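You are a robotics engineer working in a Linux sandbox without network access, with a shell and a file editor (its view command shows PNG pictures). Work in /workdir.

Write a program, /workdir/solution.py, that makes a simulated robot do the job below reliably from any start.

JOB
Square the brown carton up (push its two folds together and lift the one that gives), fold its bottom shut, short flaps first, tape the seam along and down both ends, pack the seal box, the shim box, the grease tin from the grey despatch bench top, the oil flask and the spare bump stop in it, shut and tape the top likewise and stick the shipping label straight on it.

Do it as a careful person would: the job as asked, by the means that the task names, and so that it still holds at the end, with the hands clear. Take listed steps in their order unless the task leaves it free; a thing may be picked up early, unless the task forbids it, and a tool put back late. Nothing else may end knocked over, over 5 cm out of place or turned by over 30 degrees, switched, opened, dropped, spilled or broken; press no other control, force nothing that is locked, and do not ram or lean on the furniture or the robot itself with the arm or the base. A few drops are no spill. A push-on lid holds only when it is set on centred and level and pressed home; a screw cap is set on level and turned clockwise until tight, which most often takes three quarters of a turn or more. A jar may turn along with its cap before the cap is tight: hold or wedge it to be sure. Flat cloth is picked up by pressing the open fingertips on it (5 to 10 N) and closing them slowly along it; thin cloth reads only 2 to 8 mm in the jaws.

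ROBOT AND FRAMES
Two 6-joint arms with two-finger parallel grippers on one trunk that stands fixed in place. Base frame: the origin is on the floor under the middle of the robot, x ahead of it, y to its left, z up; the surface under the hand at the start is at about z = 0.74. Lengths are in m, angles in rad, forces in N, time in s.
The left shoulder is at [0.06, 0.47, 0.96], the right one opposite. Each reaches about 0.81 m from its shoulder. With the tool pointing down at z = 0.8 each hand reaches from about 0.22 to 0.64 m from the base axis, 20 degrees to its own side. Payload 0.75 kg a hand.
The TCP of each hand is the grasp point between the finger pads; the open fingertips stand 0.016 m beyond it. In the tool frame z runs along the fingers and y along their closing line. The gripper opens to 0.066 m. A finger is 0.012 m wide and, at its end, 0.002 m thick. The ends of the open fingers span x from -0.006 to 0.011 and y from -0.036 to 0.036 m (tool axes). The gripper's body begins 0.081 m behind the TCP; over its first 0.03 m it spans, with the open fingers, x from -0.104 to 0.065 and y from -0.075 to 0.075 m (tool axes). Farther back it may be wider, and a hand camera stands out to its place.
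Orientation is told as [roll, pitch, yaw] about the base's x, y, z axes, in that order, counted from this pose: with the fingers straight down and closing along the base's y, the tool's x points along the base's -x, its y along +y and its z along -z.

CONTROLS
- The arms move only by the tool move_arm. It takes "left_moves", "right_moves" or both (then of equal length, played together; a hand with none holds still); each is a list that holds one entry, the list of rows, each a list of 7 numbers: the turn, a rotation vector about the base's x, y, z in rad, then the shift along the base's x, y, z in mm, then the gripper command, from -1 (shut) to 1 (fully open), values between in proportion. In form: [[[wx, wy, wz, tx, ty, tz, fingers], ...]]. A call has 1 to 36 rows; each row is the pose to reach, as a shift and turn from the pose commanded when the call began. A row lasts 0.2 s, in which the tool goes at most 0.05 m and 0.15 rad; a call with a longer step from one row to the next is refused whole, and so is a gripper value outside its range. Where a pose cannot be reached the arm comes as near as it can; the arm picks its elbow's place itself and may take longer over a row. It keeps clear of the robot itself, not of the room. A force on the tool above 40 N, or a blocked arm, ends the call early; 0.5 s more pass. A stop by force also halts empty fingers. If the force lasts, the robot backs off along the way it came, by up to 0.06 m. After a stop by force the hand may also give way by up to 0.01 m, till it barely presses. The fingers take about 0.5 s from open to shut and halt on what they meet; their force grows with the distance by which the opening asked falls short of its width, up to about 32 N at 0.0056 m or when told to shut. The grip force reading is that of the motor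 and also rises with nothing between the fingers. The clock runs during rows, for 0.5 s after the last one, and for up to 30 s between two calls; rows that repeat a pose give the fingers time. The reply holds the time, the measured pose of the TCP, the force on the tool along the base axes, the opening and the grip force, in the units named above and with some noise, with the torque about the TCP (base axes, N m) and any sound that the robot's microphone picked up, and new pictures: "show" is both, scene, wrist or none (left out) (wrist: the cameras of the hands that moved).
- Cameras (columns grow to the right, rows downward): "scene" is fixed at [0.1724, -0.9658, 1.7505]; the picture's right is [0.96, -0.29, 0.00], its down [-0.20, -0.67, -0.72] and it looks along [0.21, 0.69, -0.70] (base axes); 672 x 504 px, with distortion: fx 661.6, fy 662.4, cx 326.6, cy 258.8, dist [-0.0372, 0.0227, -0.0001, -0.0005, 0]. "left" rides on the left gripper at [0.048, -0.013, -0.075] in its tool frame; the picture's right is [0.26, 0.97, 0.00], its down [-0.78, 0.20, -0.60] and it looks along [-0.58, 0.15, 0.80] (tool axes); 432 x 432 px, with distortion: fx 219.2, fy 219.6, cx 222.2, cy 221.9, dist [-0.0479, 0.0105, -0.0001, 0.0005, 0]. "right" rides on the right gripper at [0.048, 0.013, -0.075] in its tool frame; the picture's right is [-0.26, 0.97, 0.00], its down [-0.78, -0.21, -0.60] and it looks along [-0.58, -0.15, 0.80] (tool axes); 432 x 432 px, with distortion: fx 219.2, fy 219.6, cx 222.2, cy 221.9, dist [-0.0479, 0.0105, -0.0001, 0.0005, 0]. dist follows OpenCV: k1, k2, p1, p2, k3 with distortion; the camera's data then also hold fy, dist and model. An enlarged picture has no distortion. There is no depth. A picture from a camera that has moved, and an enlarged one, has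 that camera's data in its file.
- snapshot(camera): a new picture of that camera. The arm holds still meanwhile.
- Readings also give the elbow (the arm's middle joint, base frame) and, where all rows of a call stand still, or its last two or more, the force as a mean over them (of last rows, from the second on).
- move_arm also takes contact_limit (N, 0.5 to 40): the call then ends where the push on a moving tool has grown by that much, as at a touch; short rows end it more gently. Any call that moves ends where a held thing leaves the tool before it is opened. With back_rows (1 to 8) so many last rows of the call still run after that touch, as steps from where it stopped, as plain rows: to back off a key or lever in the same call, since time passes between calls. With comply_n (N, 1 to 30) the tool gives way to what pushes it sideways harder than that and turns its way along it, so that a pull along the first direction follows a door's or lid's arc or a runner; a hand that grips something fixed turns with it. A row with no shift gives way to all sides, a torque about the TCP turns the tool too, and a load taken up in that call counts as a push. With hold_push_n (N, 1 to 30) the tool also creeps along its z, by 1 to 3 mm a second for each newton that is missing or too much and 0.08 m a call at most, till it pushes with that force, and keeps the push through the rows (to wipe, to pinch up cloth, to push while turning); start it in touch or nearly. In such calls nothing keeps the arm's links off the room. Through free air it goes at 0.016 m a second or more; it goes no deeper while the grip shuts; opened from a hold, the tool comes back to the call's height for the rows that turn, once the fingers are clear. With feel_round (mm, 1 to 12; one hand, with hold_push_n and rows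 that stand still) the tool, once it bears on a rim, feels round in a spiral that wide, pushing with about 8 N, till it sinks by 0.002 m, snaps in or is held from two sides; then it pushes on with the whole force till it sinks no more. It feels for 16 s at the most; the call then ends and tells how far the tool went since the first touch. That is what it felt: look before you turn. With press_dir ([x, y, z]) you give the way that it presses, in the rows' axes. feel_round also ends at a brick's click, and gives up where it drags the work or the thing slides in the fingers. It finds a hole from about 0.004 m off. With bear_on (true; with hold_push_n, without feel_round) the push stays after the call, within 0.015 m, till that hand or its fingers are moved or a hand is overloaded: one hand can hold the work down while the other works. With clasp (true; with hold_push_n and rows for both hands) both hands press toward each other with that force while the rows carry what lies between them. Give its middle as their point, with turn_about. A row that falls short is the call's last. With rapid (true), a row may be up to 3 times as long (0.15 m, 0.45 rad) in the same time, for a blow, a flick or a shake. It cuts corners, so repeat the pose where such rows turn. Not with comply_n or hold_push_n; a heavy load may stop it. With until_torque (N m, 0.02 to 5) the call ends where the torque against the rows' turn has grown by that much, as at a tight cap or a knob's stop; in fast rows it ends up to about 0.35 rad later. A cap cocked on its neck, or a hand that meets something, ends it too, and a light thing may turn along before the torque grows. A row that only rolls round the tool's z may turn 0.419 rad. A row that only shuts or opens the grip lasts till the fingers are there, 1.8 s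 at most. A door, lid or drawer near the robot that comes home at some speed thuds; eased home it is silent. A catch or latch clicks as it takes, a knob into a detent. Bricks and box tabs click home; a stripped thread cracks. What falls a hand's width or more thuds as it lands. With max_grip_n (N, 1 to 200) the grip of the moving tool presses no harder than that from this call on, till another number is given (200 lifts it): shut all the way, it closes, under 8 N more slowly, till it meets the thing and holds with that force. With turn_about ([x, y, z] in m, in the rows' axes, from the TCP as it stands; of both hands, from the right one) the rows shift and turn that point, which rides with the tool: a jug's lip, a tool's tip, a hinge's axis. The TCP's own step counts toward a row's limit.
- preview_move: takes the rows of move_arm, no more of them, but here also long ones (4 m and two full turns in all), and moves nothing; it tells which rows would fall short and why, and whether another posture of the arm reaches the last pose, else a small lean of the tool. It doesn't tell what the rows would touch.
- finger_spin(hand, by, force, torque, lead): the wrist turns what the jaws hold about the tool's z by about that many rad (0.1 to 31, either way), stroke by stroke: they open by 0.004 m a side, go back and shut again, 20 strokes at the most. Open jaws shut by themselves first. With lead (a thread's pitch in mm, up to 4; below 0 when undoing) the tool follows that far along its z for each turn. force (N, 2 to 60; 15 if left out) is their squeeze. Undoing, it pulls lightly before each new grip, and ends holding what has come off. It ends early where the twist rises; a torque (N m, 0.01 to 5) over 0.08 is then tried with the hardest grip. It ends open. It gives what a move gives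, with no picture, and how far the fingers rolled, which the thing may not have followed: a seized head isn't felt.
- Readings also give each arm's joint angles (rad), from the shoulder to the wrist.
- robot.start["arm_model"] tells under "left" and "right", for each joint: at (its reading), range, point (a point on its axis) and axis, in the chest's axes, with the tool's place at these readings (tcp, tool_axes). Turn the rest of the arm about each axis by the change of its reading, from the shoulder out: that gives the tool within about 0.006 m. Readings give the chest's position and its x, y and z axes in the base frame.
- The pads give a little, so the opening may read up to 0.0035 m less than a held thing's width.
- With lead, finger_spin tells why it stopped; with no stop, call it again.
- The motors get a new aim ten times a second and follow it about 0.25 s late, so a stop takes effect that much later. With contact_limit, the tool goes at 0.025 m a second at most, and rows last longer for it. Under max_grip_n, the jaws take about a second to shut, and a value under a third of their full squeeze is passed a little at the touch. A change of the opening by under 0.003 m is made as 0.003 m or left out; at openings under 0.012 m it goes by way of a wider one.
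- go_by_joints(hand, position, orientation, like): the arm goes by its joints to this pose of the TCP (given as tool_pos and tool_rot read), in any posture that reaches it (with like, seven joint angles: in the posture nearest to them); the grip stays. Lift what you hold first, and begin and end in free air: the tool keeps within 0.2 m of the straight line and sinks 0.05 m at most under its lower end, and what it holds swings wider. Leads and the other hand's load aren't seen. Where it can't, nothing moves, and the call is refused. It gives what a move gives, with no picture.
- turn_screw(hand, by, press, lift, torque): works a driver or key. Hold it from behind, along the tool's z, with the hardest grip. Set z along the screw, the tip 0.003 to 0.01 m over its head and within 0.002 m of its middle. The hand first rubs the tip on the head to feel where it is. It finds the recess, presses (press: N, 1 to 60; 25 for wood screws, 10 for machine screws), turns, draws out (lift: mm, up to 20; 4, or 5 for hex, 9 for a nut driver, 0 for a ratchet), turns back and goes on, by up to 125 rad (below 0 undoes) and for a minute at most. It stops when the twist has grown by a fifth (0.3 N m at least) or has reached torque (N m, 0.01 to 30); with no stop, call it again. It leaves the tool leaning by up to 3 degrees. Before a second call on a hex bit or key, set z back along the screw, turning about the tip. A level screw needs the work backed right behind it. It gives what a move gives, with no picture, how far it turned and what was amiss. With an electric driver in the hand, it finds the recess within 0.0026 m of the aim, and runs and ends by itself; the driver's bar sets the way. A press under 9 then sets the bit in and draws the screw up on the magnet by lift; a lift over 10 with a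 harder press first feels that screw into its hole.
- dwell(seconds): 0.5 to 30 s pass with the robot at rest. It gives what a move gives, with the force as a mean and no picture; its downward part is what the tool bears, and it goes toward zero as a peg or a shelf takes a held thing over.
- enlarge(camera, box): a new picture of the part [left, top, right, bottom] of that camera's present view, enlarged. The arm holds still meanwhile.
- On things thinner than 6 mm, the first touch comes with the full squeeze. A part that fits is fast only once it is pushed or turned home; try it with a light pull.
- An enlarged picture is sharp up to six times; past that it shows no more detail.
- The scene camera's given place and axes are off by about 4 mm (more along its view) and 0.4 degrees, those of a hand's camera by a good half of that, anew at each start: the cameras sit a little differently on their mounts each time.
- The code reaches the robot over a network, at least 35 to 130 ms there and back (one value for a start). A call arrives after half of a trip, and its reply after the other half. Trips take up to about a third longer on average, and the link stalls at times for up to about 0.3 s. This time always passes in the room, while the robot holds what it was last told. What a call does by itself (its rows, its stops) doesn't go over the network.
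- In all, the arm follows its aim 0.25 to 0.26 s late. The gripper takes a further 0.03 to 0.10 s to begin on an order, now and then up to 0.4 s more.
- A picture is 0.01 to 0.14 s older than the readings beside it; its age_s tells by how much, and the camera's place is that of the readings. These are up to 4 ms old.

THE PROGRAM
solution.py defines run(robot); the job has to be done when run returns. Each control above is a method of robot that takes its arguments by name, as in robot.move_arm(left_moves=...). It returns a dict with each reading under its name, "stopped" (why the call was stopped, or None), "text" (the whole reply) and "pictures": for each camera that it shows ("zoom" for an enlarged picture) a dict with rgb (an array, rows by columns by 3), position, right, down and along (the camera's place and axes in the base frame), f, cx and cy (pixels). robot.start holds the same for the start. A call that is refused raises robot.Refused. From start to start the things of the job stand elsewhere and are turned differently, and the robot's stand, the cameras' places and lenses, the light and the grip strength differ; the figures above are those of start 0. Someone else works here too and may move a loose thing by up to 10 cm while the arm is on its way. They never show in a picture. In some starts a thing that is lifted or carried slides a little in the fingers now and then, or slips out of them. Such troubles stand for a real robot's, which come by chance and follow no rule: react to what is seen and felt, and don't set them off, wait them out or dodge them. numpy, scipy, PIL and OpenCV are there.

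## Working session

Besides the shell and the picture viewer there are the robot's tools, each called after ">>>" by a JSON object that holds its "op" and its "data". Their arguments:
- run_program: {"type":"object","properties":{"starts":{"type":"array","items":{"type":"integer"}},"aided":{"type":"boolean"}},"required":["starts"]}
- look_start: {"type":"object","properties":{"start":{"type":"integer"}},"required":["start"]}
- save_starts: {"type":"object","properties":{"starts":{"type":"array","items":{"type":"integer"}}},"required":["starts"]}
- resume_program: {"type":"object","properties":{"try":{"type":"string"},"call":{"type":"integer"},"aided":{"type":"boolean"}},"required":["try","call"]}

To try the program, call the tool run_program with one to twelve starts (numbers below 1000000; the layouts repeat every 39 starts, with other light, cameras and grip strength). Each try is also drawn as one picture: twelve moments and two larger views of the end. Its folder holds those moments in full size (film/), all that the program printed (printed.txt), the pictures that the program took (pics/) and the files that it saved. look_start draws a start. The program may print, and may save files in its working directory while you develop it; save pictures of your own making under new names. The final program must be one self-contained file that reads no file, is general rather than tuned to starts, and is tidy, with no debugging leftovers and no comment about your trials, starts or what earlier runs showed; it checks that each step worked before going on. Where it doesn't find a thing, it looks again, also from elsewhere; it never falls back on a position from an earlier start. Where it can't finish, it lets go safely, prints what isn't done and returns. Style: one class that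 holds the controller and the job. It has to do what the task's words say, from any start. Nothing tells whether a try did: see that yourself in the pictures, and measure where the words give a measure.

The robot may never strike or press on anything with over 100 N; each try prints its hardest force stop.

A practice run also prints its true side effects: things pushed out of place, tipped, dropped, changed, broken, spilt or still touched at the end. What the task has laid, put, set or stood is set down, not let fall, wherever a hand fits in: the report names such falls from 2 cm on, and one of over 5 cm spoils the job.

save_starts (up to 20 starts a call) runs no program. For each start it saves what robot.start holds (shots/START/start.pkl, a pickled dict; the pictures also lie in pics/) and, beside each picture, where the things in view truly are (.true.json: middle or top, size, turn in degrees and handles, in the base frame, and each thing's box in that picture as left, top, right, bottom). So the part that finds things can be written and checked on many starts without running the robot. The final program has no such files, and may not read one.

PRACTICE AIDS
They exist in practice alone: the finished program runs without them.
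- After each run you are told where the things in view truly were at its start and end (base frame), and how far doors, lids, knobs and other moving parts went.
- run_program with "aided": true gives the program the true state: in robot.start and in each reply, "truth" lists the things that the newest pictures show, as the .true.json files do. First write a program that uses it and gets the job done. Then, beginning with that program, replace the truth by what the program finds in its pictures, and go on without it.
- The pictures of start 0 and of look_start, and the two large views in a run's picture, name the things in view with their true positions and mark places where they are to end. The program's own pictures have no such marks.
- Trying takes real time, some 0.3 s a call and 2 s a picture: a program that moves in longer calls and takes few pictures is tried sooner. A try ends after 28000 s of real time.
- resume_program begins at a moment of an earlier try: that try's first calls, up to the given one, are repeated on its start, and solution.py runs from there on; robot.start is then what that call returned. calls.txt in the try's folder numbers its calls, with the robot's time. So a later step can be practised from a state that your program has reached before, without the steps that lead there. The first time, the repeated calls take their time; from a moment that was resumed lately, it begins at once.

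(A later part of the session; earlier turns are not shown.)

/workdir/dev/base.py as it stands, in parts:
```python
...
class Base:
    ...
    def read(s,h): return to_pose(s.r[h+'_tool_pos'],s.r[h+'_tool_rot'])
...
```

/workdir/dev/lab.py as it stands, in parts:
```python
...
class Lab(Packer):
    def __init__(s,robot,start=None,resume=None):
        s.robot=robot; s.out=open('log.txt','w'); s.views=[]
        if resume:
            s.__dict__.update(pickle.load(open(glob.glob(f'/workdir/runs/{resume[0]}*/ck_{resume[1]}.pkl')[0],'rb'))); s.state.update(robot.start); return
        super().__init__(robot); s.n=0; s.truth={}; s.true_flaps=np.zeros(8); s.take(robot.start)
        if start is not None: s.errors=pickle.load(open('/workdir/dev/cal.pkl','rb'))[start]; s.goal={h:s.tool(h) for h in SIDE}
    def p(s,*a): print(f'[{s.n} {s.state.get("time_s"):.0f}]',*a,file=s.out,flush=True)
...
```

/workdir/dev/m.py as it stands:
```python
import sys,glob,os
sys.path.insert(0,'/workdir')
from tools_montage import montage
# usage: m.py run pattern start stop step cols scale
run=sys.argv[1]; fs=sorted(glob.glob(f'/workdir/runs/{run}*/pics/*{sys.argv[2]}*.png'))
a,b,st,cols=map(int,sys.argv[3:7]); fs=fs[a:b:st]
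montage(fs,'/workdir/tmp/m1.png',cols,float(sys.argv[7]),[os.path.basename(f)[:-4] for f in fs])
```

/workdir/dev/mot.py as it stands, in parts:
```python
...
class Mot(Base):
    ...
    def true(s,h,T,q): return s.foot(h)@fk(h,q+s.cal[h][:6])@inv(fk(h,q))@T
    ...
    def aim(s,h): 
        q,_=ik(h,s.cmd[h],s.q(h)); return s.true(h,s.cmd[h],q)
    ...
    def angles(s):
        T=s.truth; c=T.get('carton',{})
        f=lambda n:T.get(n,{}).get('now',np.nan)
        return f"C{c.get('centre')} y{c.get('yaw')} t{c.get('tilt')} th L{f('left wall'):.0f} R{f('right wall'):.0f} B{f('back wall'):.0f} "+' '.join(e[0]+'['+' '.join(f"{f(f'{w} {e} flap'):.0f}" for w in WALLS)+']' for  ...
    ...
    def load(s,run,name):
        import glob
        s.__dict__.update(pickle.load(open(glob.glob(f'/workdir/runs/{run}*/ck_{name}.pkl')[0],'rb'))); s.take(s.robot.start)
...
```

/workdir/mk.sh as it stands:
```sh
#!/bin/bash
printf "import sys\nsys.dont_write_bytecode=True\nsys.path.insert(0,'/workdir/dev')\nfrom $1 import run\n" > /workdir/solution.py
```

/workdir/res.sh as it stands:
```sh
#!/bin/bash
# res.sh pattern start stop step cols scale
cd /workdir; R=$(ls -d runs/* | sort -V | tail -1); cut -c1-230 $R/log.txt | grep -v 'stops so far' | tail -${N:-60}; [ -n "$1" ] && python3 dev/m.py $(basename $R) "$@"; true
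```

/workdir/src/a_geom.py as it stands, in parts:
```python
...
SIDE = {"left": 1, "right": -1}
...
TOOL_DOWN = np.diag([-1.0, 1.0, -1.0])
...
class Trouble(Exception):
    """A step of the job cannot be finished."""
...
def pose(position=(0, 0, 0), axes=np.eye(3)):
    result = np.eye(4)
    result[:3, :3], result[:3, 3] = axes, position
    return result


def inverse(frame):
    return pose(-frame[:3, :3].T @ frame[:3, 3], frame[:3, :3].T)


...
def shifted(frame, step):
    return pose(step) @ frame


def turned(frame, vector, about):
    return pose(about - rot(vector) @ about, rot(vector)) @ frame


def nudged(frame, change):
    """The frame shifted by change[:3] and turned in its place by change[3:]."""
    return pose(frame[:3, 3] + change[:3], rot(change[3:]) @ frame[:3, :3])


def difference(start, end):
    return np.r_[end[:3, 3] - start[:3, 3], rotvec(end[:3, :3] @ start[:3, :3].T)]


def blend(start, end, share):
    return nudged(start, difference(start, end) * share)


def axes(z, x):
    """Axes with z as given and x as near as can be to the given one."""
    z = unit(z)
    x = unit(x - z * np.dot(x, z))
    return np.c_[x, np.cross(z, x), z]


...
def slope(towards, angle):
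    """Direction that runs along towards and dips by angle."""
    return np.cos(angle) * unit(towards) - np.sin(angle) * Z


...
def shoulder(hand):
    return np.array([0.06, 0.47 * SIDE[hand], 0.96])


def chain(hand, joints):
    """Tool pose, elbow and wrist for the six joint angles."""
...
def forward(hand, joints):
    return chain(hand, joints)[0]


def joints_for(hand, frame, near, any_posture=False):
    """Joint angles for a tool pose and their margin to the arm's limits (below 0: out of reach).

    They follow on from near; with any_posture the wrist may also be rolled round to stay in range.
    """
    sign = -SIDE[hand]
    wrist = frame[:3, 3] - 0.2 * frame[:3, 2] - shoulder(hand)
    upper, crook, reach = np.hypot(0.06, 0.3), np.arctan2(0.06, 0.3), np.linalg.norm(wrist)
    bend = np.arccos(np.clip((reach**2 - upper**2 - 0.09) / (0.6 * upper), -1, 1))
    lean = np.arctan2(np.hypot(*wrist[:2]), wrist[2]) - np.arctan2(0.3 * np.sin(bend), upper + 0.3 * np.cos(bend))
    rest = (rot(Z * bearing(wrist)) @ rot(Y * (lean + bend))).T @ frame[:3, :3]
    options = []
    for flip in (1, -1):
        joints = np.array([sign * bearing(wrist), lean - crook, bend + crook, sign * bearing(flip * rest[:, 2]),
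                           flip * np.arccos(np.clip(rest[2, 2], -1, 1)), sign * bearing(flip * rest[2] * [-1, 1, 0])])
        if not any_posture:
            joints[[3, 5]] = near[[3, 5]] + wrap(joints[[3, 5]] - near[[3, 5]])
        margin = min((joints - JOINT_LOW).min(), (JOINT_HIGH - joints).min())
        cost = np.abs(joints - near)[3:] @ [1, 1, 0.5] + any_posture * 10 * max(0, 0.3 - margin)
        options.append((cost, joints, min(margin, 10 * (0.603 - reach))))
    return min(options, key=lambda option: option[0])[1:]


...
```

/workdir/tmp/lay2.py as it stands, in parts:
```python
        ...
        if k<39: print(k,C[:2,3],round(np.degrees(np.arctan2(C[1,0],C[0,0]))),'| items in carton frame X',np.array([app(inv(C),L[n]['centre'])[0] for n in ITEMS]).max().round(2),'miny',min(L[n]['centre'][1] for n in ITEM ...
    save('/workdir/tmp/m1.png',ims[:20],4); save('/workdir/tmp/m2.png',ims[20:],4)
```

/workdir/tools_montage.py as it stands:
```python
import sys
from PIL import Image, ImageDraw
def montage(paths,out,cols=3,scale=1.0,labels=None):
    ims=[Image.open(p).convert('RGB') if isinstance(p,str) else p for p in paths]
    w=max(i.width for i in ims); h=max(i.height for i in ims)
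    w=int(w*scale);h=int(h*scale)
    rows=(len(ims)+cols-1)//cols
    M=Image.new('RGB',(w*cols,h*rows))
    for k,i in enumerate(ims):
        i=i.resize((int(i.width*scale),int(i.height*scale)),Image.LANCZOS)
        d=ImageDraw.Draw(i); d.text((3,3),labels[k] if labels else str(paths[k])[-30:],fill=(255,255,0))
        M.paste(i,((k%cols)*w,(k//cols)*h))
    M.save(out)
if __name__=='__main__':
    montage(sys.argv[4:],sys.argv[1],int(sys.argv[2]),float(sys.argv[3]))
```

```bash
cd /workdir; cat > tmp/lag.py <<'EOF'
import sys; sys.path.insert(0,'/workdir/dev')
from lab import *
import matplotlib; matplotlib.use('Agg'); import matplotlib.pyplot as plt
D=pickle.load(open(glob.glob('/workdir/runs/028*/D.pkl')[0],'rb'))
def jac(h,q):
    T=forward(h,q); return np.array([difference(T,forward(h,q+1e-5*e))/1e-5 for e in np.eye(6)]).T
def heights(h,q):
    T,e,w=chain(h,q); return np.array([e[2],w[2],T[2,3],T[2,0]])
def grav(h,q): return np.array([(heights(h,q+1e-5*e)-heights(h,q))/1e-5 for e in np.eye(6)])
fig,ax=plt.subplots(3,6,figsize=(18,9))
for h,c in(('left','b'),('right','r')):
    d=[x for x in D if x[0]==h]; q0,qc,qm,w=[np.array([x[k] for x in d]) for k in(1,2,3,4)]
    lag=qc-qm; G=np.array([grav(h,q) for q in qm]); tau=np.array([jac(h,q).T@x for q,x in zip(qm,w)]); prev=np.r_[qm[:1],qm[:-1]]
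    for j in range(6):
        ax[0,j].plot(np.clip(qc[:,j]-q0[:,j],-.15,.15),lag[:,j],c+'.'); ax[1,j].plot(G[:,j,2],lag[:,j],c+'.'); ax[2,j].plot(tau[:,j],lag[:,j],c+'.')
        A=np.c_[tau[:,j],G[:,j],np.ones(len(d))]; x=np.linalg.lstsq(A,lag[:,j],rcond=None)[0]; print(h,j,x.round(4),(A@x-lag[:,j]).std().round(4))
plt.tight_layout(); plt.savefig('/workdir/tmp/m1.png',dpi=70)
EOF
python3 tmp/lag.py
```

```text
Traceback (most recent call last):
  File "/workdir/tmp/lag.py", line 3, in <module>
    import matplotlib; matplotlib.use('Agg'); import matplotlib.pyplot as plt
    ^^^^^^^^^^^^^^^^^
ModuleNotFoundError: No module named 'matplotlib'
```

View /workdir/tmp/m1.png

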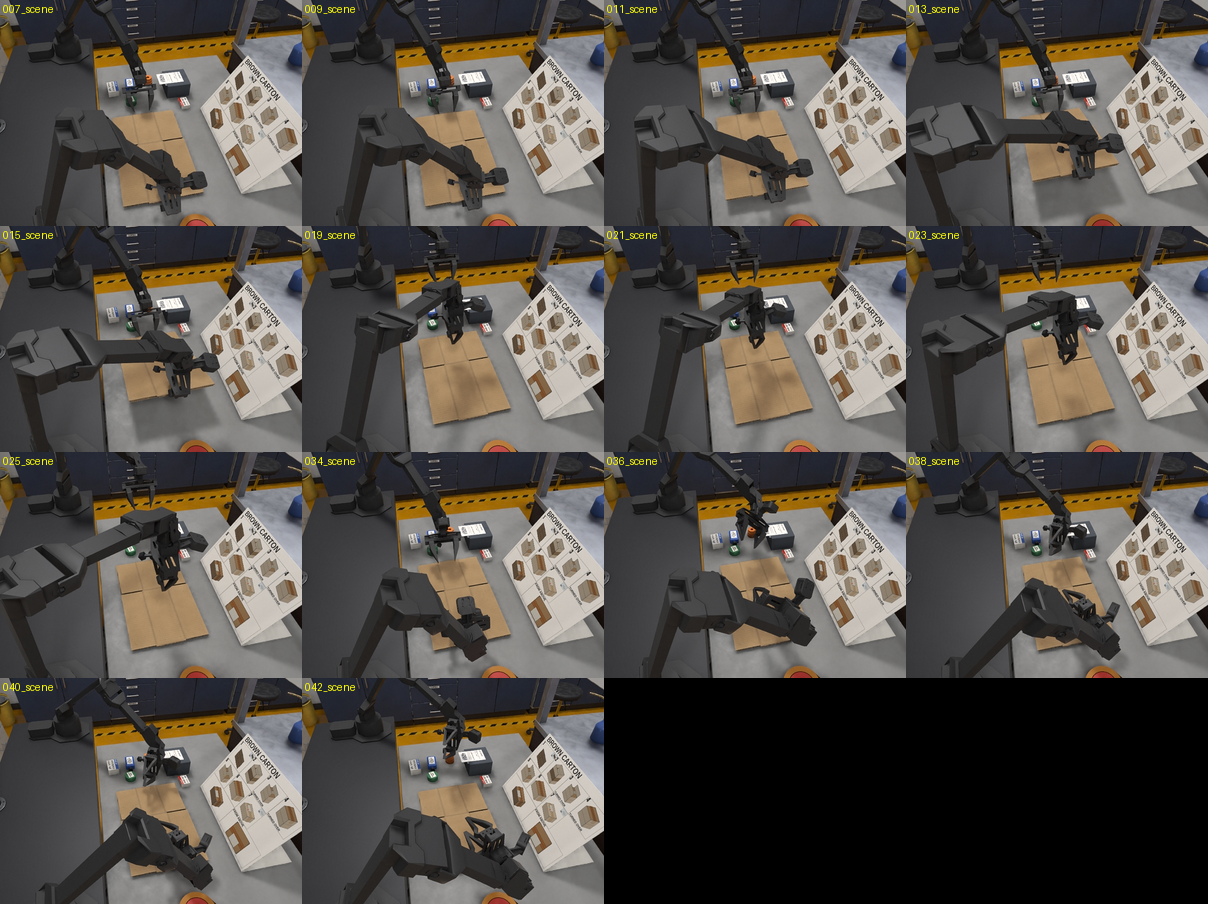

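```bash
cd /workdir; cat > dev/plot.py <<'EOF'
import cv2,numpy as np
def plots(P,cols,w=220,h=200,out='/workdir/tmp/m1.png'):
    """P: list of (title,[(x,y,colour),...])"""
    rows=-(-len(P)//cols); im=np.full((rows*h,cols*w,3),255,np.uint8)
    for i,(t,S) in enumerate(P):
        ox,oy=i%cols*w,i//cols*h; xs=np.concatenate([s[0] for s in S]); ys=np.concatenate([s[1] for s in S]); x0,x1,y0,y1=xs.min(),xs.max(),ys.min(),ys.max()
        f=lambda x,y:(int(ox+8+(x-x0)/(x1-x0+1e-12)*(w-16)),int(oy+h-18-(y-y0)/(y1-y0+1e-12)*(h-40)))
        cv2.rectangle(im,(ox,oy),(ox+w,oy+h),(0,0,0))
        if y0<0<y1: cv2.line(im,f(x0,0),f(x1,0),(200,200,200))
        if x0<0<x1: cv2.line(im,f(0,y0),f(0,y1),(200,200,200))
        for x,y,c in S:
            for a,b in zip(x,y): cv2.circle(im,f(a,b),1,c,-1)
        cv2.putText(im,f'{t} y {y0:.3g}..{y1:.3g}',(ox+3,oy+12),0,.38,(0,0,0)); cv2.putText(im,f'x {x0:.3g}..{x1:.3g}',(ox+3,oy+h-4),0,.38,(0,0,0))
    cv2.imwrite(out,im)
EOF
cat > tmp/lag.py <<'EOF'
import sys; sys.path.insert(0,'/workdir/dev')
from lab import *
from plot import plots
D=pickle.load(open(glob.glob('/workdir/runs/028*/D.pkl')[0],'rb'))
def jac(h,q):
    T=forward(h,q); return np.array([difference(T,forward(h,q+1e-5*e))/1e-5 for e in np.eye(6)]).T
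def heights(h,q):
    T,e,w=chain(h,q); return np.array([e[2],w[2],T[2,3],T[2,0]])
def grav(h,q): return np.array([(heights(h,q+1e-5*e)-heights(h,q))/1e-5 for e in np.eye(6)])
P=[(f'J{j%6+1} '+['dq','G','tau'][j//6],[]) for j in range(18)]
for h,c in(('left',(255,0,0)),('right',(0,0,255))):
    d=[x for x in D if x[0]==h]; q0,qc,qm,w=[np.array([x[k] for x in d]) for k in(1,2,3,4)]
    lag=qc-qm; G=np.array([grav(h,q) for q in qm]); tau=np.array([jac(h,q).T@x for q,x in zip(qm,w)]); prev=np.r_[qm[:1],qm[:-1]]
    for j in range(6):
        P[j][1].append((np.clip(qc[:,j]-q0[:,j],-.15,.15),lag[:,j],c)); P[6+j][1].append((G[:,j,2],lag[:,j],c)); P[12+j][1].append((tau[:,j],lag[:,j],c))
        A=np.c_[tau[:,j],G[:,j],np.ones(len(d))]; x=np.linalg.lstsq(A,lag[:,j],rcond=None)[0]; print(h,j,x.round(4).tolist(),(A@x-lag[:,j]).std().round(4))
plots(P,6)
EOF
python3 tmp/lag.py
```

```text
left 0 [-0.004, -1120281653.1196, -1120268222.9886, 741071645.4519, 1172582348.0095, -0.0051] 0.0096
left 1 [-0.008, -0.2965, 0.3322, -0.006, 0.006, 0.0914] 0.0087
left 2 [-0.0026, -0.0, -0.3386, 0.0269, -0.006, -0.0792] 0.0077
left 3 [-0.0055, -0.0, -0.0, 0.0296, 0.0312, -0.0083] 0.0139
left 4 [0.0005, -0.0, -0.0, -0.0251, 0.0121, -0.0132] 0.0099
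left 5 [-0.067, -61.461, 125.5837, -318303158.6727, -0.0322, 0.0024] 0.0146
right 0 [0.0022, -10763924.1861, -10764982.5165, -10764982.5165, -401536868.6356, -0.0001] 0.0084
right 1 [-0.0068, -0.2235, 0.2109, 0.0202, 0.0065, 0.0614] 0.008
right 2 [-0.0032, -0.0, -0.2275, 0.0075, -0.0098, -0.0512] 0.0061
right 3 [0.0, -0.0, 0.0, 0.0674, 0.0327, -0.0022] 0.0126
right 4 [0.0001, -0.0, -0.0, -0.0051, 0.0103, -0.0074] 0.0087
right 5 [0.0014, -0.0, 0.0, 0.0, -0.0301, -0.0017] 0.0178
```

View /workdir/tmp/m1.png

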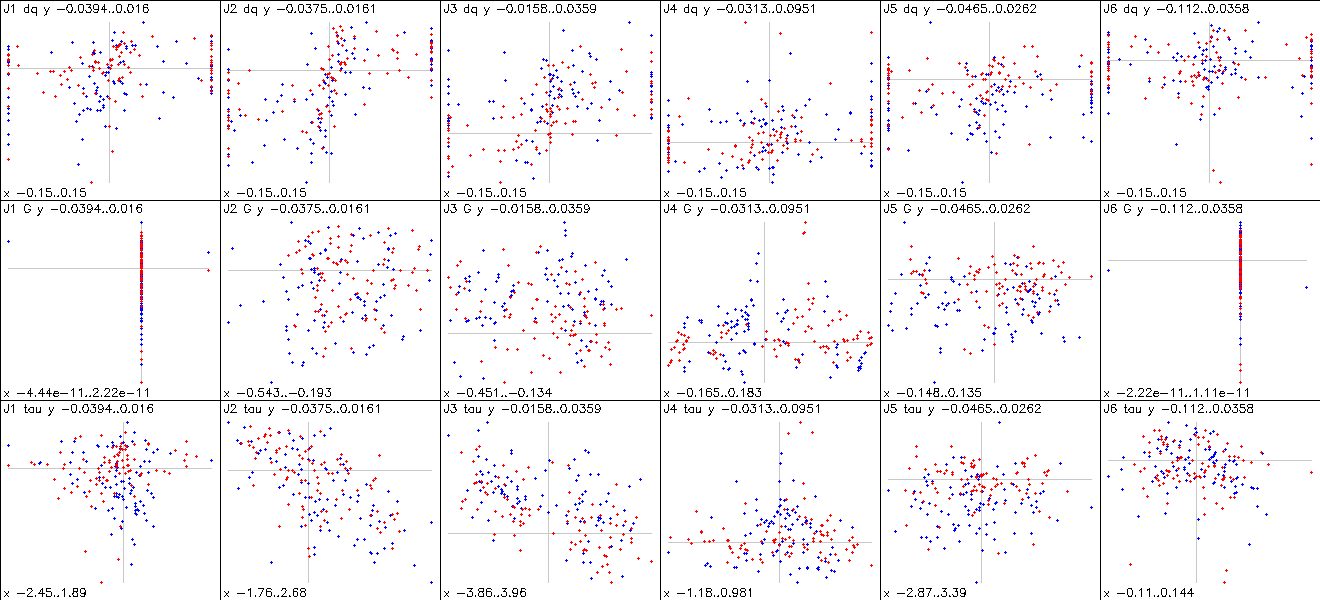

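```bash
cd /workdir; cat > tmp/lag.py <<'EOF'
import sys; sys.path.insert(0,'/workdir/dev')
from lab import *
from plot import plots
D=pickle.load(open(glob.glob('/workdir/runs/028*/D.pkl')[0],'rb'))
def jac(h,q):
    T=forward(h,q); return np.array([difference(T,forward(h,q+1e-5*e))/1e-5 for e in np.eye(6)]).T
def heights(h,q):
    T,e,w=chain(h,q); return np.array([e[2],w[2],T[2,3],T[2,0]])
def grav(h,q): return np.array([(heights(h,q+1e-5*e)-heights(h,q))/1e-5 for e in np.eye(6)])
P=[(f'J{j%6+1} '+['dq','G','tau'][j//6],[]) for j in range(18)]
for h,c in(('left',(255,0,0)),('right',(0,0,255))):
    d=[x for x in D if x[0]==h]; q0,qc,qm,w=[np.array([x[k] for x in d]) for k in(1,2,3,4)]
    G=np.array([grav(h,q) for q in qm]).round(6); tau=np.array([jac(h,q).T@x for q,x in zip(qm,w)])
    def lags(o): return np.array([joints_for(h,shifted(forward(h,q)@pose([0,0,0],rot(o[3:])),o[:3]),q)[0] for q in qc])-qm
    def res(o,pr=False):
        lag=lags(o); R=[]
        for j in range(6):
            A=np.c_[tau[:,j],G[:,j]]; x=np.linalg.lstsq(A,lag[:,j],rcond=1e-6)[0]; R.append(A@x-lag[:,j])
            if pr: print(h,j,x.round(4).tolist(),R[-1].std().round(4))
        return np.concatenate(R)
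    o=least_squares(res,np.zeros(6),loss='soft_l1',f_scale=.003).x; print(o*1e3); res(o,1); lag=lags(o)
    for j in range(6):
        P[j][1].append((np.clip(qc[:,j]-q0[:,j],-.15,.15),lag[:,j],c)); P[6+j][1].append((G[:,j,2],lag[:,j],c)); P[12+j][1].append((tau[:,j],lag[:,j],c))
plots(P,6)
EOF
python3 tmp/lag.py
```

```text
[  0.785  -0.967   8.307  16.807 -13.503   2.849]
left 0 [-0.001, 0.0, 0.0, 0.0, 0.0] 0.0029
left 1 [-0.0056, -0.0149, 0.0235, 0.0082, 0.0003] 0.0069
left 2 [-0.0033, 0.0, 0.0314, -0.0018, 0.0002] 0.0046
left 3 [-0.0013, 0.0, 0.0, 0.0374, -0.0017] 0.0041
left 4 [-0.0005, 0.0, 0.0, 0.0387, -0.0014] 0.0042
left 5 [-0.0373, 0.0, 0.0, 0.0, 0.0] 0.0048
[  1.02    0.049   6.721  -3.313 -17.001   0.2  ]
right 0 [-0.0002, 0.0, 0.0, 0.0, 0.0] 0.003
right 1 [-0.006, -0.0311, 0.0155, 0.0159, -0.0014] 0.0075
right 2 [-0.0033, 0.0, 0.0124, 0.0066, -0.0015] 0.004
right 3 [-0.0011, -0.0, 0.0, 0.0497, 0.0006] 0.004
right 4 [0.0006, 0.0, 0.0, 0.0341, -0.0008] 0.0046
right 5 [0.0142, 0.0, 0.0, 0.0, -0.0036] 0.0043
```

View /workdir/tmp/m1.png

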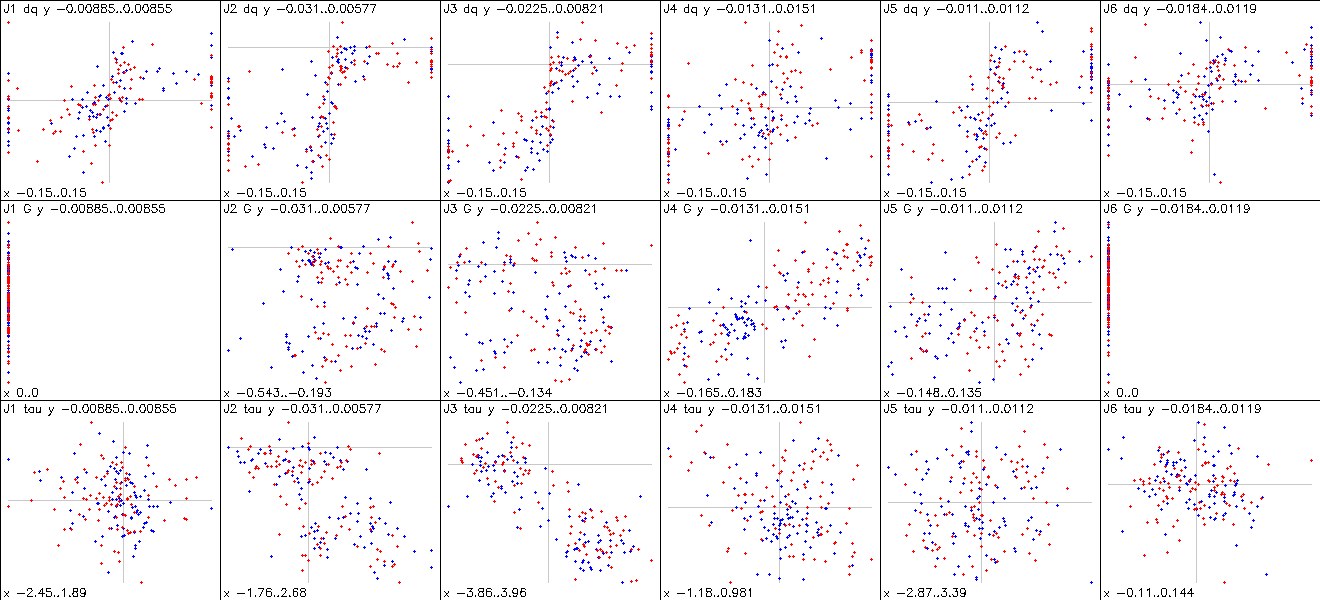

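```bash
cd /workdir; cat > tmp/lag.py <<'EOF'
import sys; sys.path.insert(0,'/workdir/dev')
from lab import *
from plot import plots
D=pickle.load(open(glob.glob('/workdir/runs/028*/D.pkl')[0],'rb'))
def com(h,q):
    T,e,w=chain(h,q); return np.array([e[2],w[2],T[2,3]])
def grav(h,q): return np.array([(com(h,q+1e-5*e)-com(h,q))/1e-5 for e in np.eye(6)])
for h,c in(('left',(255,0,0)),('right',(0,0,255))):
    d=[x for x in D if x[0]==h]; q0,qc,qm,w=[np.array([x[k] for x in d]) for k in(1,2,3,4)]
    G=np.array([grav(h,q) for q in qm]).round(6); S=np.sign(qc-q0); ok=np.abs(qc-q0)>.03; g=G@[.3,.3,.4]
    def lags(o): return np.array([joints_for(h,shifted(forward(h,q)@pose([0,0,0],rot(o[3:])),o[:3]),q)[0] for q in qc])-qm
    def res(o,pr=False):
        lag=lags(o); R=[]
        for j in range(6):
            A=np.c_[g[:,j],S[:,j],S[:,j]*abs(g[:,j])][ok[:,j]]; x=np.linalg.lstsq(A,lag[ok[:,j],j],rcond=1e-6)[0]; R.append(A@x-lag[ok[:,j],j])
            if pr: print(h,j,x.round(4).tolist(),R[-1].std().round(4),abs(g[:,j]).mean().round(3))
        return np.concatenate(R)
    o=least_squares(res,np.zeros(6),loss='soft_l1',f_scale=.003).x; print(o*1e3); res(o,1); lag=lags(o)
EOF
python3 tmp/lag.py
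```

```text
[  0.496  -0.822   8.372  16.576 -13.23    3.115]
left 0 [0.0, 0.0027, 0.0] 0.0021 0.0
left 1 [0.0469, 0.0023, 0.0277] 0.002 0.257
left 2 [0.038, 0.0014, 0.0289] 0.0035 0.213
left 3 [0.0973, 0.0017, 0.0344] 0.0029 0.028
left 4 [0.0442, 0.0039, -0.0177] 0.0032 0.025
left 5 [0.0, 0.0026, 0.0] 0.0039 0.0
[  0.897  -0.157   7.114  -3.323 -17.782   0.173]
right 0 [0.0, 0.0017, 0.0] 0.0024 0.0
right 1 [0.0576, 0.0032, 0.0312] 0.0024 0.247
right 2 [0.0353, 0.0074, 0.0057] 0.0037 0.206
right 3 [0.1117, 0.0021, 0.007] 0.0035 0.041
right 4 [0.0175, 0.0044, 0.007] 0.0028 0.02
right 5 [0.0, 0.0019, 0.0] 0.0039 0.0
```

```bash
cd /workdir; python3 - <<'EOF'
s=open('src/a_geom.py').read()
s=s.replace('''def joints_for(hand''','''def lag(hand, joints, way):
    """How far the soft joints trail their command, by weight and by friction, when turning that way."""

    def height(angles):
        tool, elbow, wrist = chain(hand, angles)
        return 0.3 * elbow[2] + 0.3 * wrist[2] + 0.4 * tool[2, 3]

    weight = np.array([height(joints + step) - height(joints) for step in 1e-4 * np.eye(6)]) / 1e-4
    friction = np.abs(weight) * [0, 0.029, 0.022, 0.02, 0, 0] + [0.0022, 0.0028, 0.003, 0.002, 0.004, 0.002]
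    return weight * [0, 0.052, 0.037, 0.1, 0.04, 0] + way * friction


def joints_for(hand''')
open('src/a_geom.py','w').write(s)
EOF
cat > src/c_motion.py <<'EOF'
class Packer:
    """Moves the two arms, looks through the cameras and does the job."""

    def __init__(self, robot):
        self.robot = robot
        self.state = dict(robot.start)
        self.errors = {hand: np.zeros(18) for hand in SIDE}
        self.way = {hand: np.zeros(6) for hand in SIDE}
        self.grip = {hand: 1.0 for hand in SIDE}
        self.goal = {hand: self.tool(hand) for hand in SIDE}
        self.aim, self.command = {}, {}
        self.rest_free(SIDE)
        self.mount = {hand: inverse(self.reading(hand)) @ camera_pose(robot.start["pictures"][hand]) for hand in SIDE}

    # ------------------------------------------------------------ readings

    def call(self, name, **arguments):
        reply = getattr(self.robot, name)(**arguments)
        self.state.update(reply)
        return reply

    def reading(self, hand):
        turn = Rotation.from_euler("xyz", self.state[hand + "_tool_rot"]).as_matrix()
        return pose(self.state[hand + "_tool_pos"], turn @ TOOL_DOWN)

    def joints(self, hand):
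        return joints_for(hand, self.reading(hand), np.delete(self.state[hand + "_joint angles"], 2))[0]

    def tool(self, hand):
        """Where the tool truly is."""
        return true_pose(hand, self.errors[hand], self.joints(hand))

    def solve(self, hand, frame, near, any_posture=False):
        """Joint readings at which the tool is truly at frame, and their margin."""
        errors = self.errors[hand]
        joints, margin = joints_for(hand, inverse(arm_foot(hand, errors)) @ frame, near, any_posture)
        if margin < -0.1:
            raise Trouble(f"the {hand} arm cannot reach {frame[:3, 3].round(2)}")
        return joints - errors[:6]

    # ------------------------------------------------------------ moving

    def rest_free(self, hands):
        """These hands touch nothing, so their readings tell where their commands lie."""
        for hand in hands:
            self.aim[hand] = self.joints(hand)
            self.command[hand] = forward(hand, self.aim[hand] + lag(hand, self.aim[hand], self.way[hand]))

    def play(self, rows, grip, **options):
        """Sends the arms through rows of joint angles. Tells whether they got through."""
        self.grip.update(grip or {})
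        for first in range(0, len(next(iter(rows.values()))), 36):
            moves = {}
            for hand in rows:
                start, steps = self.command[hand], []
                for joints in rows[hand][first:first + 36]:
                    self.way[hand] = np.clip(self.way[hand] + (joints - self.aim[hand]) / 0.002, -1, 1)
                    step = difference(self.command[hand], forward(hand, joints + lag(hand, joints, self.way[hand])))
                    step /= max(1, np.linalg.norm(step[:3]) / 0.049, np.linalg.norm(step[3:]) / 0.148)
                    self.aim[hand], self.command[hand] = joints, nudged(self.command[hand], step)
                    step = difference(start, self.command[hand])
                    steps.append(np.r_[step[3:], 1000 * step[:3], self.grip[hand]].tolist())
                moves[hand + "_moves"] = [steps]
            if self.call("move_arm", **moves, **options)["stopped"]:
                for hand in SIDE:
                    self.aim[hand], self.command[hand] = self.joints(hand), self.reading(hand)
                    self.goal[hand] = self.tool(hand)
                return False
        return True

    def move(self, speed=0.15, spin=0.6, grip=None, rest=1, free=(), options=None, **paths):
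        """Takes each named hand along straight lines through its pose or poses, both in step.

        The hands in free touch nothing at the end.
        """
        paths = {hand: [path] if isinstance(path, np.ndarray) else list(path) for hand, path in paths.items()}
        legs = max([1] + [len(path) for path in paths.values()])
        for hand in grip or {}:
            paths.setdefault(hand, [self.goal[hand]] * legs)
        times, routes, rows = np.full(legs, 1e-3), {}, {}
        for hand, path in paths.items():
            routes[hand] = [true_pose(hand, self.errors[hand], self.aim[hand])] + path
            steps = np.array([difference(a, b) for a, b in zip(routes[hand], path)])
            times = np.max([times, np.linalg.norm(steps[:, :3], axis=1) / speed,
                            np.linalg.norm(steps[:, 3:], axis=1) / spin], axis=0)
        clock = np.linspace(0, times.sum(), int(times.sum() / 0.2) + 2)[1:]
        marks = np.r_[np.interp(clock, np.r_[0, np.cumsum(times)], np.arange(legs + 1)), [legs] * rest]
        for hand, route in routes.items():
            joints, rows[hand] = self.aim[hand], []
            for mark in marks:
                leg = min(int(mark), legs - 1)
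                joints = self.solve(hand, blend(route[leg], route[leg + 1], mark - leg), joints)
                rows[hand].append(joints)
        self.goal.update({hand: path[-1] for hand, path in paths.items()})
        done = self.play(rows, grip, **(options or {}))
        if done:
            self.rest_free(free)
        return done

    def swing(self, grip=None, **targets):
        """Takes each named hand through free air by its joints to its pose."""
        ends, count = {}, 1
        for hand, frame in targets.items():
            start = self.aim[hand]
            end = self.solve(hand, frame, start, any_posture=True)
            way = [forward(hand, joints) for joints in np.linspace(start, end, 11)]
            steps = np.array([difference(a, b) for a, b in zip(way, way[1:])])
            count = max(count, 10 * np.linalg.norm(steps[:, :3], axis=1).max() / 0.045,
                        10 * np.linalg.norm(steps[:, 3:], axis=1).max() / 0.14, np.abs(end - start).max() / 0.2)
            ends[hand] = start, end
        self.goal.update(targets)
        rows = {hand: [*np.linspace(start, end, int(count) + 2)[1:], end] for hand, (start, end) in ends.items()}
        if not self.play(rows, grip):
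            raise Trouble("an arm met something on its way")
        self.rest_free(targets)

    def settle(self, *hands):
        """Brings hands that touch nothing exactly to their goals."""
        for _ in range(2):
            off = [hand for hand in hands if np.linalg.norm((self.tool(hand) - self.goal[hand])[:3, 3]) > 0.002]
            if off:
                self.move(free=off, **{hand: self.goal[hand] for hand in off})

    def back_off(self, hand, distance):
        return self.goal[hand] @ pose(-distance * Z)

    # ------------------------------------------------------------ looking

    def picture(self, camera, box=None):
        """A picture with its camera's name and the joint angles that it was taken at."""
        if box is None:
            reply = self.call("snapshot", camera=camera)
        else:
            reply = self.call("enlarge", camera=camera, box=[int(edge) for edge in box])
        view = dict(next(iter(reply["pictures"].values())), camera=camera)
        if camera in SIDE:
            view.update(joints=self.joints(camera))
        return view
EOF
cat > src/b_vision.py <<'EOF'
def arm_foot(hand, errors):
    return shifted(turned(np.eye(4), errors[6:9], shoulder(hand)), errors[9:12])


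def true_pose(hand, errors, joints):
    """True tool pose for joint readings. Errors: six joint offsets, the arm's turn and shift, its camera's."""
    return arm_foot(hand, errors) @ forward(hand, joints + errors[:6])


def camera_pose(view):
    left, _, right = np.linalg.svd(np.array([view["right"], view["down"], view["along"]], float).T)
    return pose(view["position"], left @ right)
EOF
cat > dev/f5.py <<'EOF'
from lab import *
def run(robot):
    s=Lab(robot,21); rng=np.random.default_rng(1); E=[]
    base={h:pose([.36,SIDE[h]*.2,1.0],TOOL_DOWN) for h in SIDE}; s.swing(**base)
    for i in range(36):
        if i%3==0: T={h:nudged(base[h],rng.uniform(-1,1,6)*[.08,.08,.06,.3,.3,.5]) for h in SIDE}
        else: T={h:shifted(s.goal[h],rng.normal(0,.02 if i%3==1 else .004,3)) for h in SIDE}
        s.move(**T,free=SIDE); E.append([(s.tool(h)-s.goal[h])[:3,3]*1e3 for h in SIDE])
    E=np.array(E)
    for k in range(3): s.p(k,np.sqrt((E[k::3]**2).mean(0)).ravel(),np.abs(E[k::3]).max())
EOF
cd dev; timeout 100 python3 dry.py f5 21; cd ..; ./mk.sh f5
```

```text
dry ok 50.4
```

>>> {"op": "run_program", "data": {"starts": [21], "aided": true}}

```text
start 21: the program ran to its end; ended at 50 s after 37 calls; force stops 0; side effects: none; picture: runs/029_start21/film.png
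truly, at the start (base frame, m): brown carton middle [0.37, -0.065, 0.742], turned -90.0 degrees; seal box middle [0.255, 0.235, 0.756], turned -87.0 degrees; brown carton inside top [0.325, -0.065, 0.828], turned -90.0 degrees; shim box middle [0.565, 0.08, 0.751], turned 93.0 degrees; grease tin middle [0.33, 0.135, 0.753], turned -80.0 degrees; oil flask middle [0.34, 0.243, 0.755], turned -93.0 degrees; spare bump stop middle [0.433, 0.264, 0.76], turned -16.0 degrees; shipping label middle [0.525, 0.195, 0.815], turned -90.0 degrees; brown carton left wall middle [0.37, -0.03, 0.749], turned to 2.0 degrees (shut 90.0, open 0.0); brown carton left bottom flap middle [0.28, -0.03, 0.749], turned to 0.0 degrees (shut 90.0, open 0.0); brown carton front bottom flap middle [0.276, -0.065, 0.742], turned to 0.0 degrees (shut 90.0, open 0.0); brown carton left top flap middle [0.46, -0.03, 0.749], turned to 0.0 degrees (shut 90.0, open 0.0); brown carton front top flap middle [0.464, -0.065, 0.742], turned to 0.0 degrees (shut 90.0, open 0.0); brown carton back wall middle [0.37, -0.235, 0.752], turned to 178.0 degrees (shut 90.0, open 0.0); brown carton back bottom flap middle [0.276, -0.235, 0.752], turned to 0.0 degrees (shut 90.0, open 0.0); brown carton back top flap middle [0.464, -0.235, 0.752], turned to 0.0 degrees (shut 90.0, open 0.0)
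truly, at the end (base frame, m): brown carton middle [0.37, -0.065, 0.742], turned -90.0 degrees; seal box middle [0.255, 0.235, 0.756], turned -87.0 degrees; brown carton inside top [0.325, -0.065, 0.828], turned -90.0 degrees; shim box middle [0.565, 0.08, 0.751], turned 93.0 degrees; grease tin middle [0.33, 0.135, 0.753], turned -80.0 degrees; oil flask middle [0.34, 0.243, 0.755], turned -93.0 degrees; spare bump stop middle [0.433, 0.264, 0.76], turned -16.0 degrees; shipping label middle [0.525, 0.195, 0.815], turned -90.0 degrees; brown carton back wall middle [0.37, -0.235, 0.752], turned to 178.0 degrees (shut 90.0, open 0.0); brown carton back bottom flap middle [0.276, -0.235, 0.752], turned to 0.0 degrees (shut 90.0, open 0.0); brown carton right bottom flap middle [0.28, -0.27, 0.745], turned to -0.0 degrees (shut 90.0, open 0.0); brown carton right wall middle [0.37, -0.27, 0.745], turned to 2.0 degrees (shut 90.0, open 0.0); brown carton back top flap middle [0.464, -0.235, 0.752], turned to 0.0 degrees (shut 90.0, open 0.0); brown carton right top flap middle [0.46, -0.27, 0.745], turned to -0.0 degrees (shut 90.0, open 0.0); brown carton front bottom flap middle [0.276, -0.065, 0.742], turned to 0.0 degrees (shut 90.0, open 0.0); brown carton left wall middle [0.37, -0.03, 0.749], turned to 2.0 degrees (shut 90.0, open 0.0)
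truly, parts that move: brown carton left wall turns from 90 (shut) to 0 (open) degrees: 2 at the start, 2 to 2 on the way, 2 at the end; brown carton left bottom flap turns from 90 (shut) to 0 (open) degrees: 0 at the start, 0 to 0 on the way, 0 at the end; brown carton front bottom flap turns from 90 (shut) to 0 (open) degrees: 0 at the start, 0 to 0 on the way, 0 at the end; brown carton left top flap turns from 90 (shut) to 0 (open) degrees: 0 at the start, 0 to 0 on the way, 0 at the end; brown carton front top flap turns from 90 (shut) to 0 (open) degrees: 0 at the start, 0 to 0 on the way, 0 at the end; brown carton back wall turns from 90 (shut) to 0 (open) degrees: 178 at the start, 178 to 178 on the way, 178 at the end; brown carton back bottom flap turns from 90 (shut) to 0 (open) degrees: 0 at the start, 0 to 0 on the way, 0 at the end; brown carton back top flap turns from 90 (shut) to 0 (open) degrees: 0 at the start, 0 to 0 on the way, 0 at the end
```

```bash
cd /workdir; N=70 ./res.sh
```

```text
[37 50] 0 [1.224 1.135 1.155 1.318 1.239 1.249] 2.5861122538566317
[37 50] 1 [1.282 0.839 0.706 0.972 0.438 0.79 ] 2.3187911930862004
[37 50] 2 [0.588 0.836 0.766 0.395 0.731 1.072] 2.8908088114820707
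```

```bash
cd /workdir
ls tmp/*.png | tr '\n' ' '; ls runs; ls runs/010*/ runs/010*/pics | head -60 | tr '\n' ' '; sed -n 1,200p dev/mot.py | grep -n "def " 
```

```text
tmp/m1.png tmp/m2.png tmp/m3.png 002_start1
004_start0
005_start0
006_start0
006_start21
007_start21
008_start21
009_start21
010_start21
011_start21
012_start21
013_start21
014_start21
015_start21
016_start21
017_start21
018_start21
019_start21
020_start21
021_start21
021_start4
022_start21
023_start21
024_start21
025_start21
026_start21
027_start21
028_start21
028_start5
029_start21
runs/010_start21/: calls.txt film film.png log.txt pics printed.txt solution.py views.pkl  runs/010_start21/pics: 000_left.json 000_left.png 000_right.json 000_right.png 000_scene.json 000_scene.png 005_scene.json 005_scene.png 006_zoom.json 006_zoom.png 008_scene.json 008_scene.png 009_zoom.json 009_zoom.png 012_scene.json 012_scene.png 013_zoom.json 013_zoom.png 015_scene.json 015_scene.png 016_zoom.json 016_zoom.png 020_scene.json 020_scene.png 021_zoom.json 021_zoom.png 023_scene.json 023_scene.png 024_zoom.json 024_zoom.png 3:    def setup(s,start):
5:    def foot(s,h):
7:    def true(s,h,T,q): return s.foot(h)@fk(h,q+s.cal[h][:6])@inv(fk(h,q))@T
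8:    def tool(s,h): return s.true(h,s.read(h),s.q(h))
9:    def cam(s,p):
13:    def solve(s,h,T,like=None,free=False): 
15:    def aim(s,h): 
17:    def go(s,h,T,like=None):
21:    def move(s,left=None,right=None,v=0.15,w=0.6,grip={},hold=0,**k):
41:    def swing(s,h,T,like=None,rate=0.7):
53:    def settle(s,tol=0.0012,tries=2,**T):
58:    def st(s,*a,hands=SIDE):
60:    def angles(s):
64:    def look(s,tag='',cams=('scene',)):
68:    def ck(s,name):
71:    def load(s,run,name):
74:    def view(s,h,eye,target,back):
79:    def begin(s,start):
81:    def zoom(s,cam,P,r):
85:    def gun_true(s,guess):
87:        def f(x): return pose(guess[:3,3]+x[3:],rot(x[:3])@guess[:3,:3])
88:        def res(x):
```

```bash
cd /workdir; cat > dev/f6.py <<'EOF'
from lab import *
def run(robot):
    s=Lab(robot,21)
    s.swing(right=pose([.42,-.2,1.0],axes(slope(X,5*DEG),Z)))
    v=s.picture('right'); s.picture('right',[60,0,380,320])
EOF
cd dev; timeout 100 python3 dry.py f6 21; cd ..; python3 - <<'EOF'
import json,glob
for k in range(39):
    for f in glob.glob(f'/workdir/shots/{k}/pics/*scene.true.json'):
        for t in json.load(open(f))['things']:
            if 'leaf' in t['name']: print(k,t['box'] if 'box' in t else t.keys(),end='; ')
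EOF
ls runs/002*/pics runs/004*/pics runs/005*/pics | grep zoom.png | tr '\n' ' '
```

```text
dry ok 5.8
26 [403, 103, 648, 392]; 001_zoom.png 002_zoom.png 003_zoom.png 004_zoom.png 005_zoom.png 006_zoom.png 007_zoom.png 008_zoom.png 009_zoom.png 010_zoom.png 011_zoom.png 012_zoom.png 013_zoom.png 
```

```bash
cd /workdir; ls runs/002*/pics runs/004*/pics runs/005*/pics | tr '\n' ' '; R=$(dirname $(ls runs/00[245]*/pics/001_zoom.png | head -1)); python3 dev/m.py $(echo $R | cut -d/ -f2) zoom 0 13 1 5 0.38
```

```text
runs/002_start1/pics: 000_left.json 000_left.png 000_right.json 000_right.png 000_scene.json 000_scene.png  runs/004_start0/pics: 000_left.json 000_left.png 000_right.json 000_right.png 000_scene.json 000_scene.png 001_zoom.json 001_zoom.png 002_zoom.json 002_zoom.png 003_zoom.json 003_zoom.png 004_zoom.json 004_zoom.png 005_zoom.json 005_zoom.png 006_zoom.json 006_zoom.png 007_zoom.json 007_zoom.png 008_zoom.json 008_zoom.png 009_zoom.json 009_zoom.png 010_zoom.json 010_zoom.png 011_zoom.json 011_zoom.png 012_zoom.json 012_zoom.png 013_zoom.json 013_zoom.png  runs/005_start0/pics: 000_left.json 000_left.png 000_right.json 000_right.png 000_scene.json 000_scene.png 006_right.json 006_right.png 008_right.json 008_right.png 009_scene.json 009_scene.png 
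```

View /workdir/tmp/m1.png

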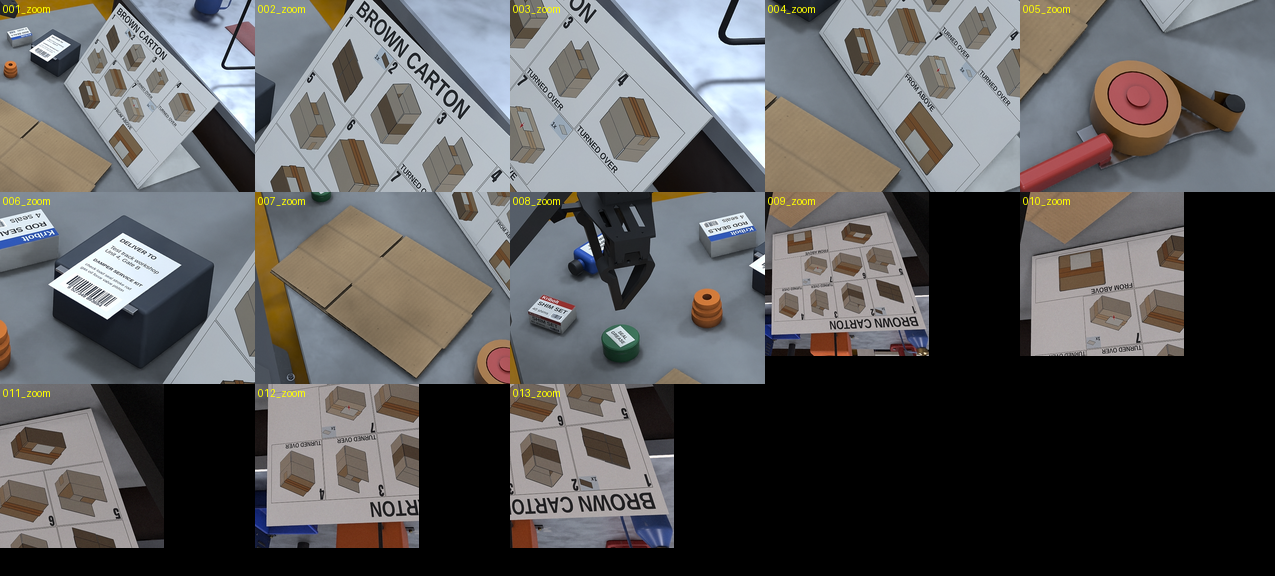

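```bash
cd /workdir; python3 - <<'EOF'
import cv2,numpy as np
P='runs/004_start0/pics/'
a=cv2.imread(P+'003_zoom.png'); b=cv2.imread(P+'004_zoom.png'); c=cv2.imread(P+'005_zoom.png')
print(a.shape)
A=cv2.resize(a[200:460,200:460],(440,440),interpolation=cv2.INTER_CUBIC); B=cv2.resize(b[0:480,100:580],(440,440)); C=cv2.resize(c[100:480,220:620],(460,440))
cv2.imwrite('tmp/m1.png',np.hstack([A,B,C]))
EOF
```

```text
(506, 672, 3)
```

View /workdir/tmp/m1.png

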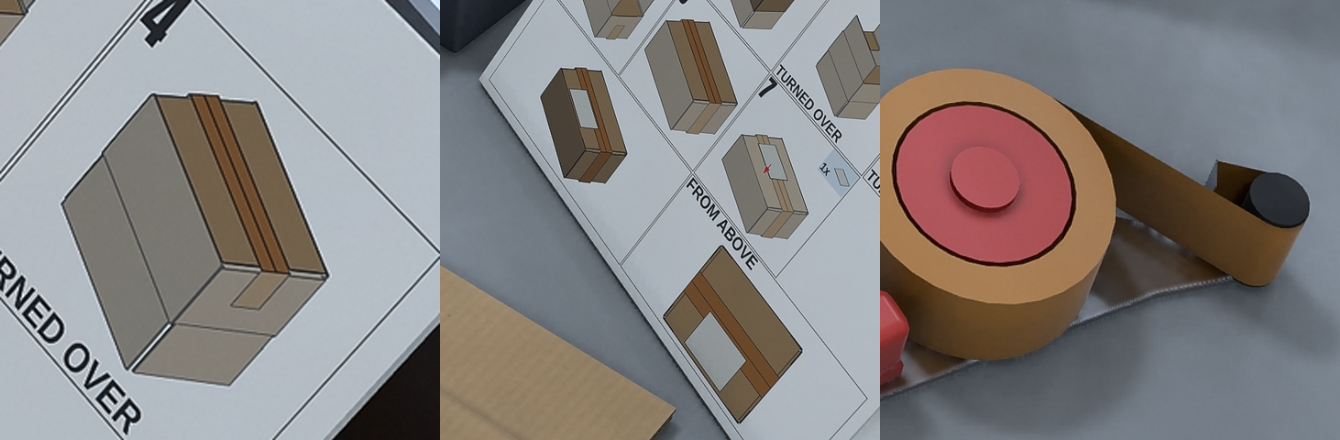

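```bash
cd /workdir; cat tmp/lay.py | head -40; cat tmp/lay2.py | head -30
```

```text
import sys; sys.path.insert(0,'/workdir/dev')
from cart import *
def layout(k):
    T={}
    for c in('scene','left','right'):
        d=json.load(open(f'/workdir/shots/{k}/pics/000_{c}.true.json'))
        for t in d['things']+d.get('others',[]): T[t['name']]=t
    return T
if __name__=='__main__':
    d=json.load(open('/workdir/shots/3/pics/000_scene.true.json')); print(d.keys(), [t['name'] for k in d if isinstance(d[k],list) for t in d[k] if isinstance(t,dict)])
    import collections; print(collections.Counter(n for k in range(39) for n in layout(k)))
from lay import *
def carton(k):
    T=layout(k)
    if 'brown carton' in T: t=T['brown carton']; return pose([*t['centre'][:2],.7435],rz(D(t['yaw'])))
    t=T['brown carton inside']; R=rz(D(t['yaw'])); return pose(np.r_[t['top'][:2],.7435]+R[:,1]*.045,R)
ITEMS=('seal box','shim box','grease tin','oil flask','spare bump stop')
if __name__=='__main__':
    S=330; W,H=int(1.3*S),int(.72*S); ims=[]
    uv=lambda P:np.round(np.c_[(.5-np.asarray(P)[:,1])*S,(.8-np.asarray(P)[:,0])*S]).astype(np.int32)
    for k in range(39):
        p=pickle.load(open(f'/workdir/shots/{k}/start.pkl','rb'))['pictures']['scene']; T=cam_pose(p)
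        j,i=np.meshgrid(np.arange(W),np.arange(H)); P=np.stack([.8-i/S,.5-j/S,0*i+.745],-1); u=project(p,T,P).astype(np.float32)
        im=cv2.remap(p['rgb'],u[...,0],u[...,1],cv2.INTER_LINEAR); L=layout(k); C=carton(k)
        cv2.polylines(im,[uv(app(C,[[-.12,-.136,0],[.29,-.136,0],[.29,.136,0],[-.12,.136,0]]))],True,(0,255,0))
        for n in ITEMS+('shipping label',):
            t=L[n]; a,b=np.array(t['size'][:2])/2; cv2.polylines(im,[uv(app(pose(t['centre'],rz(D(t['yaw']))),[[-a,-b,0],[a,-b,0],[a,b,0],[-a,b,0]]))],True,(255,0,255))
        cv2.line(im,*map(tuple,uv([[.1,0],[.8,0]])),(0,255,255)); cv2.line(im,*map(tuple,uv([[.4,.5],[.4,-.8]])),(0,255,255)); cv2.putText(im,str(k),(5,20),0,.7,(255,255,0),2); ims.append(im)
        if k<39: print(k,C[:2,3],round(np.degrees(np.arctan2(C[1,0],C[0,0]))),'| items in carton frame X',np.array([app(inv(C),L[n]['centre'])[0] for n in ITEMS]).max().round(2),'miny',min(L[n]['centre'][1] for n in ITEMS),'maxx',max(L[n]['centre'][0] for n in ITEMS),'label',L['shipping label']['centre'][:2],L['shipping label']['yaw'])
    save('/workdir/tmp/m1.png',ims[:20],4); save('/workdir/tmp/m2.png',ims[20:],4)
```

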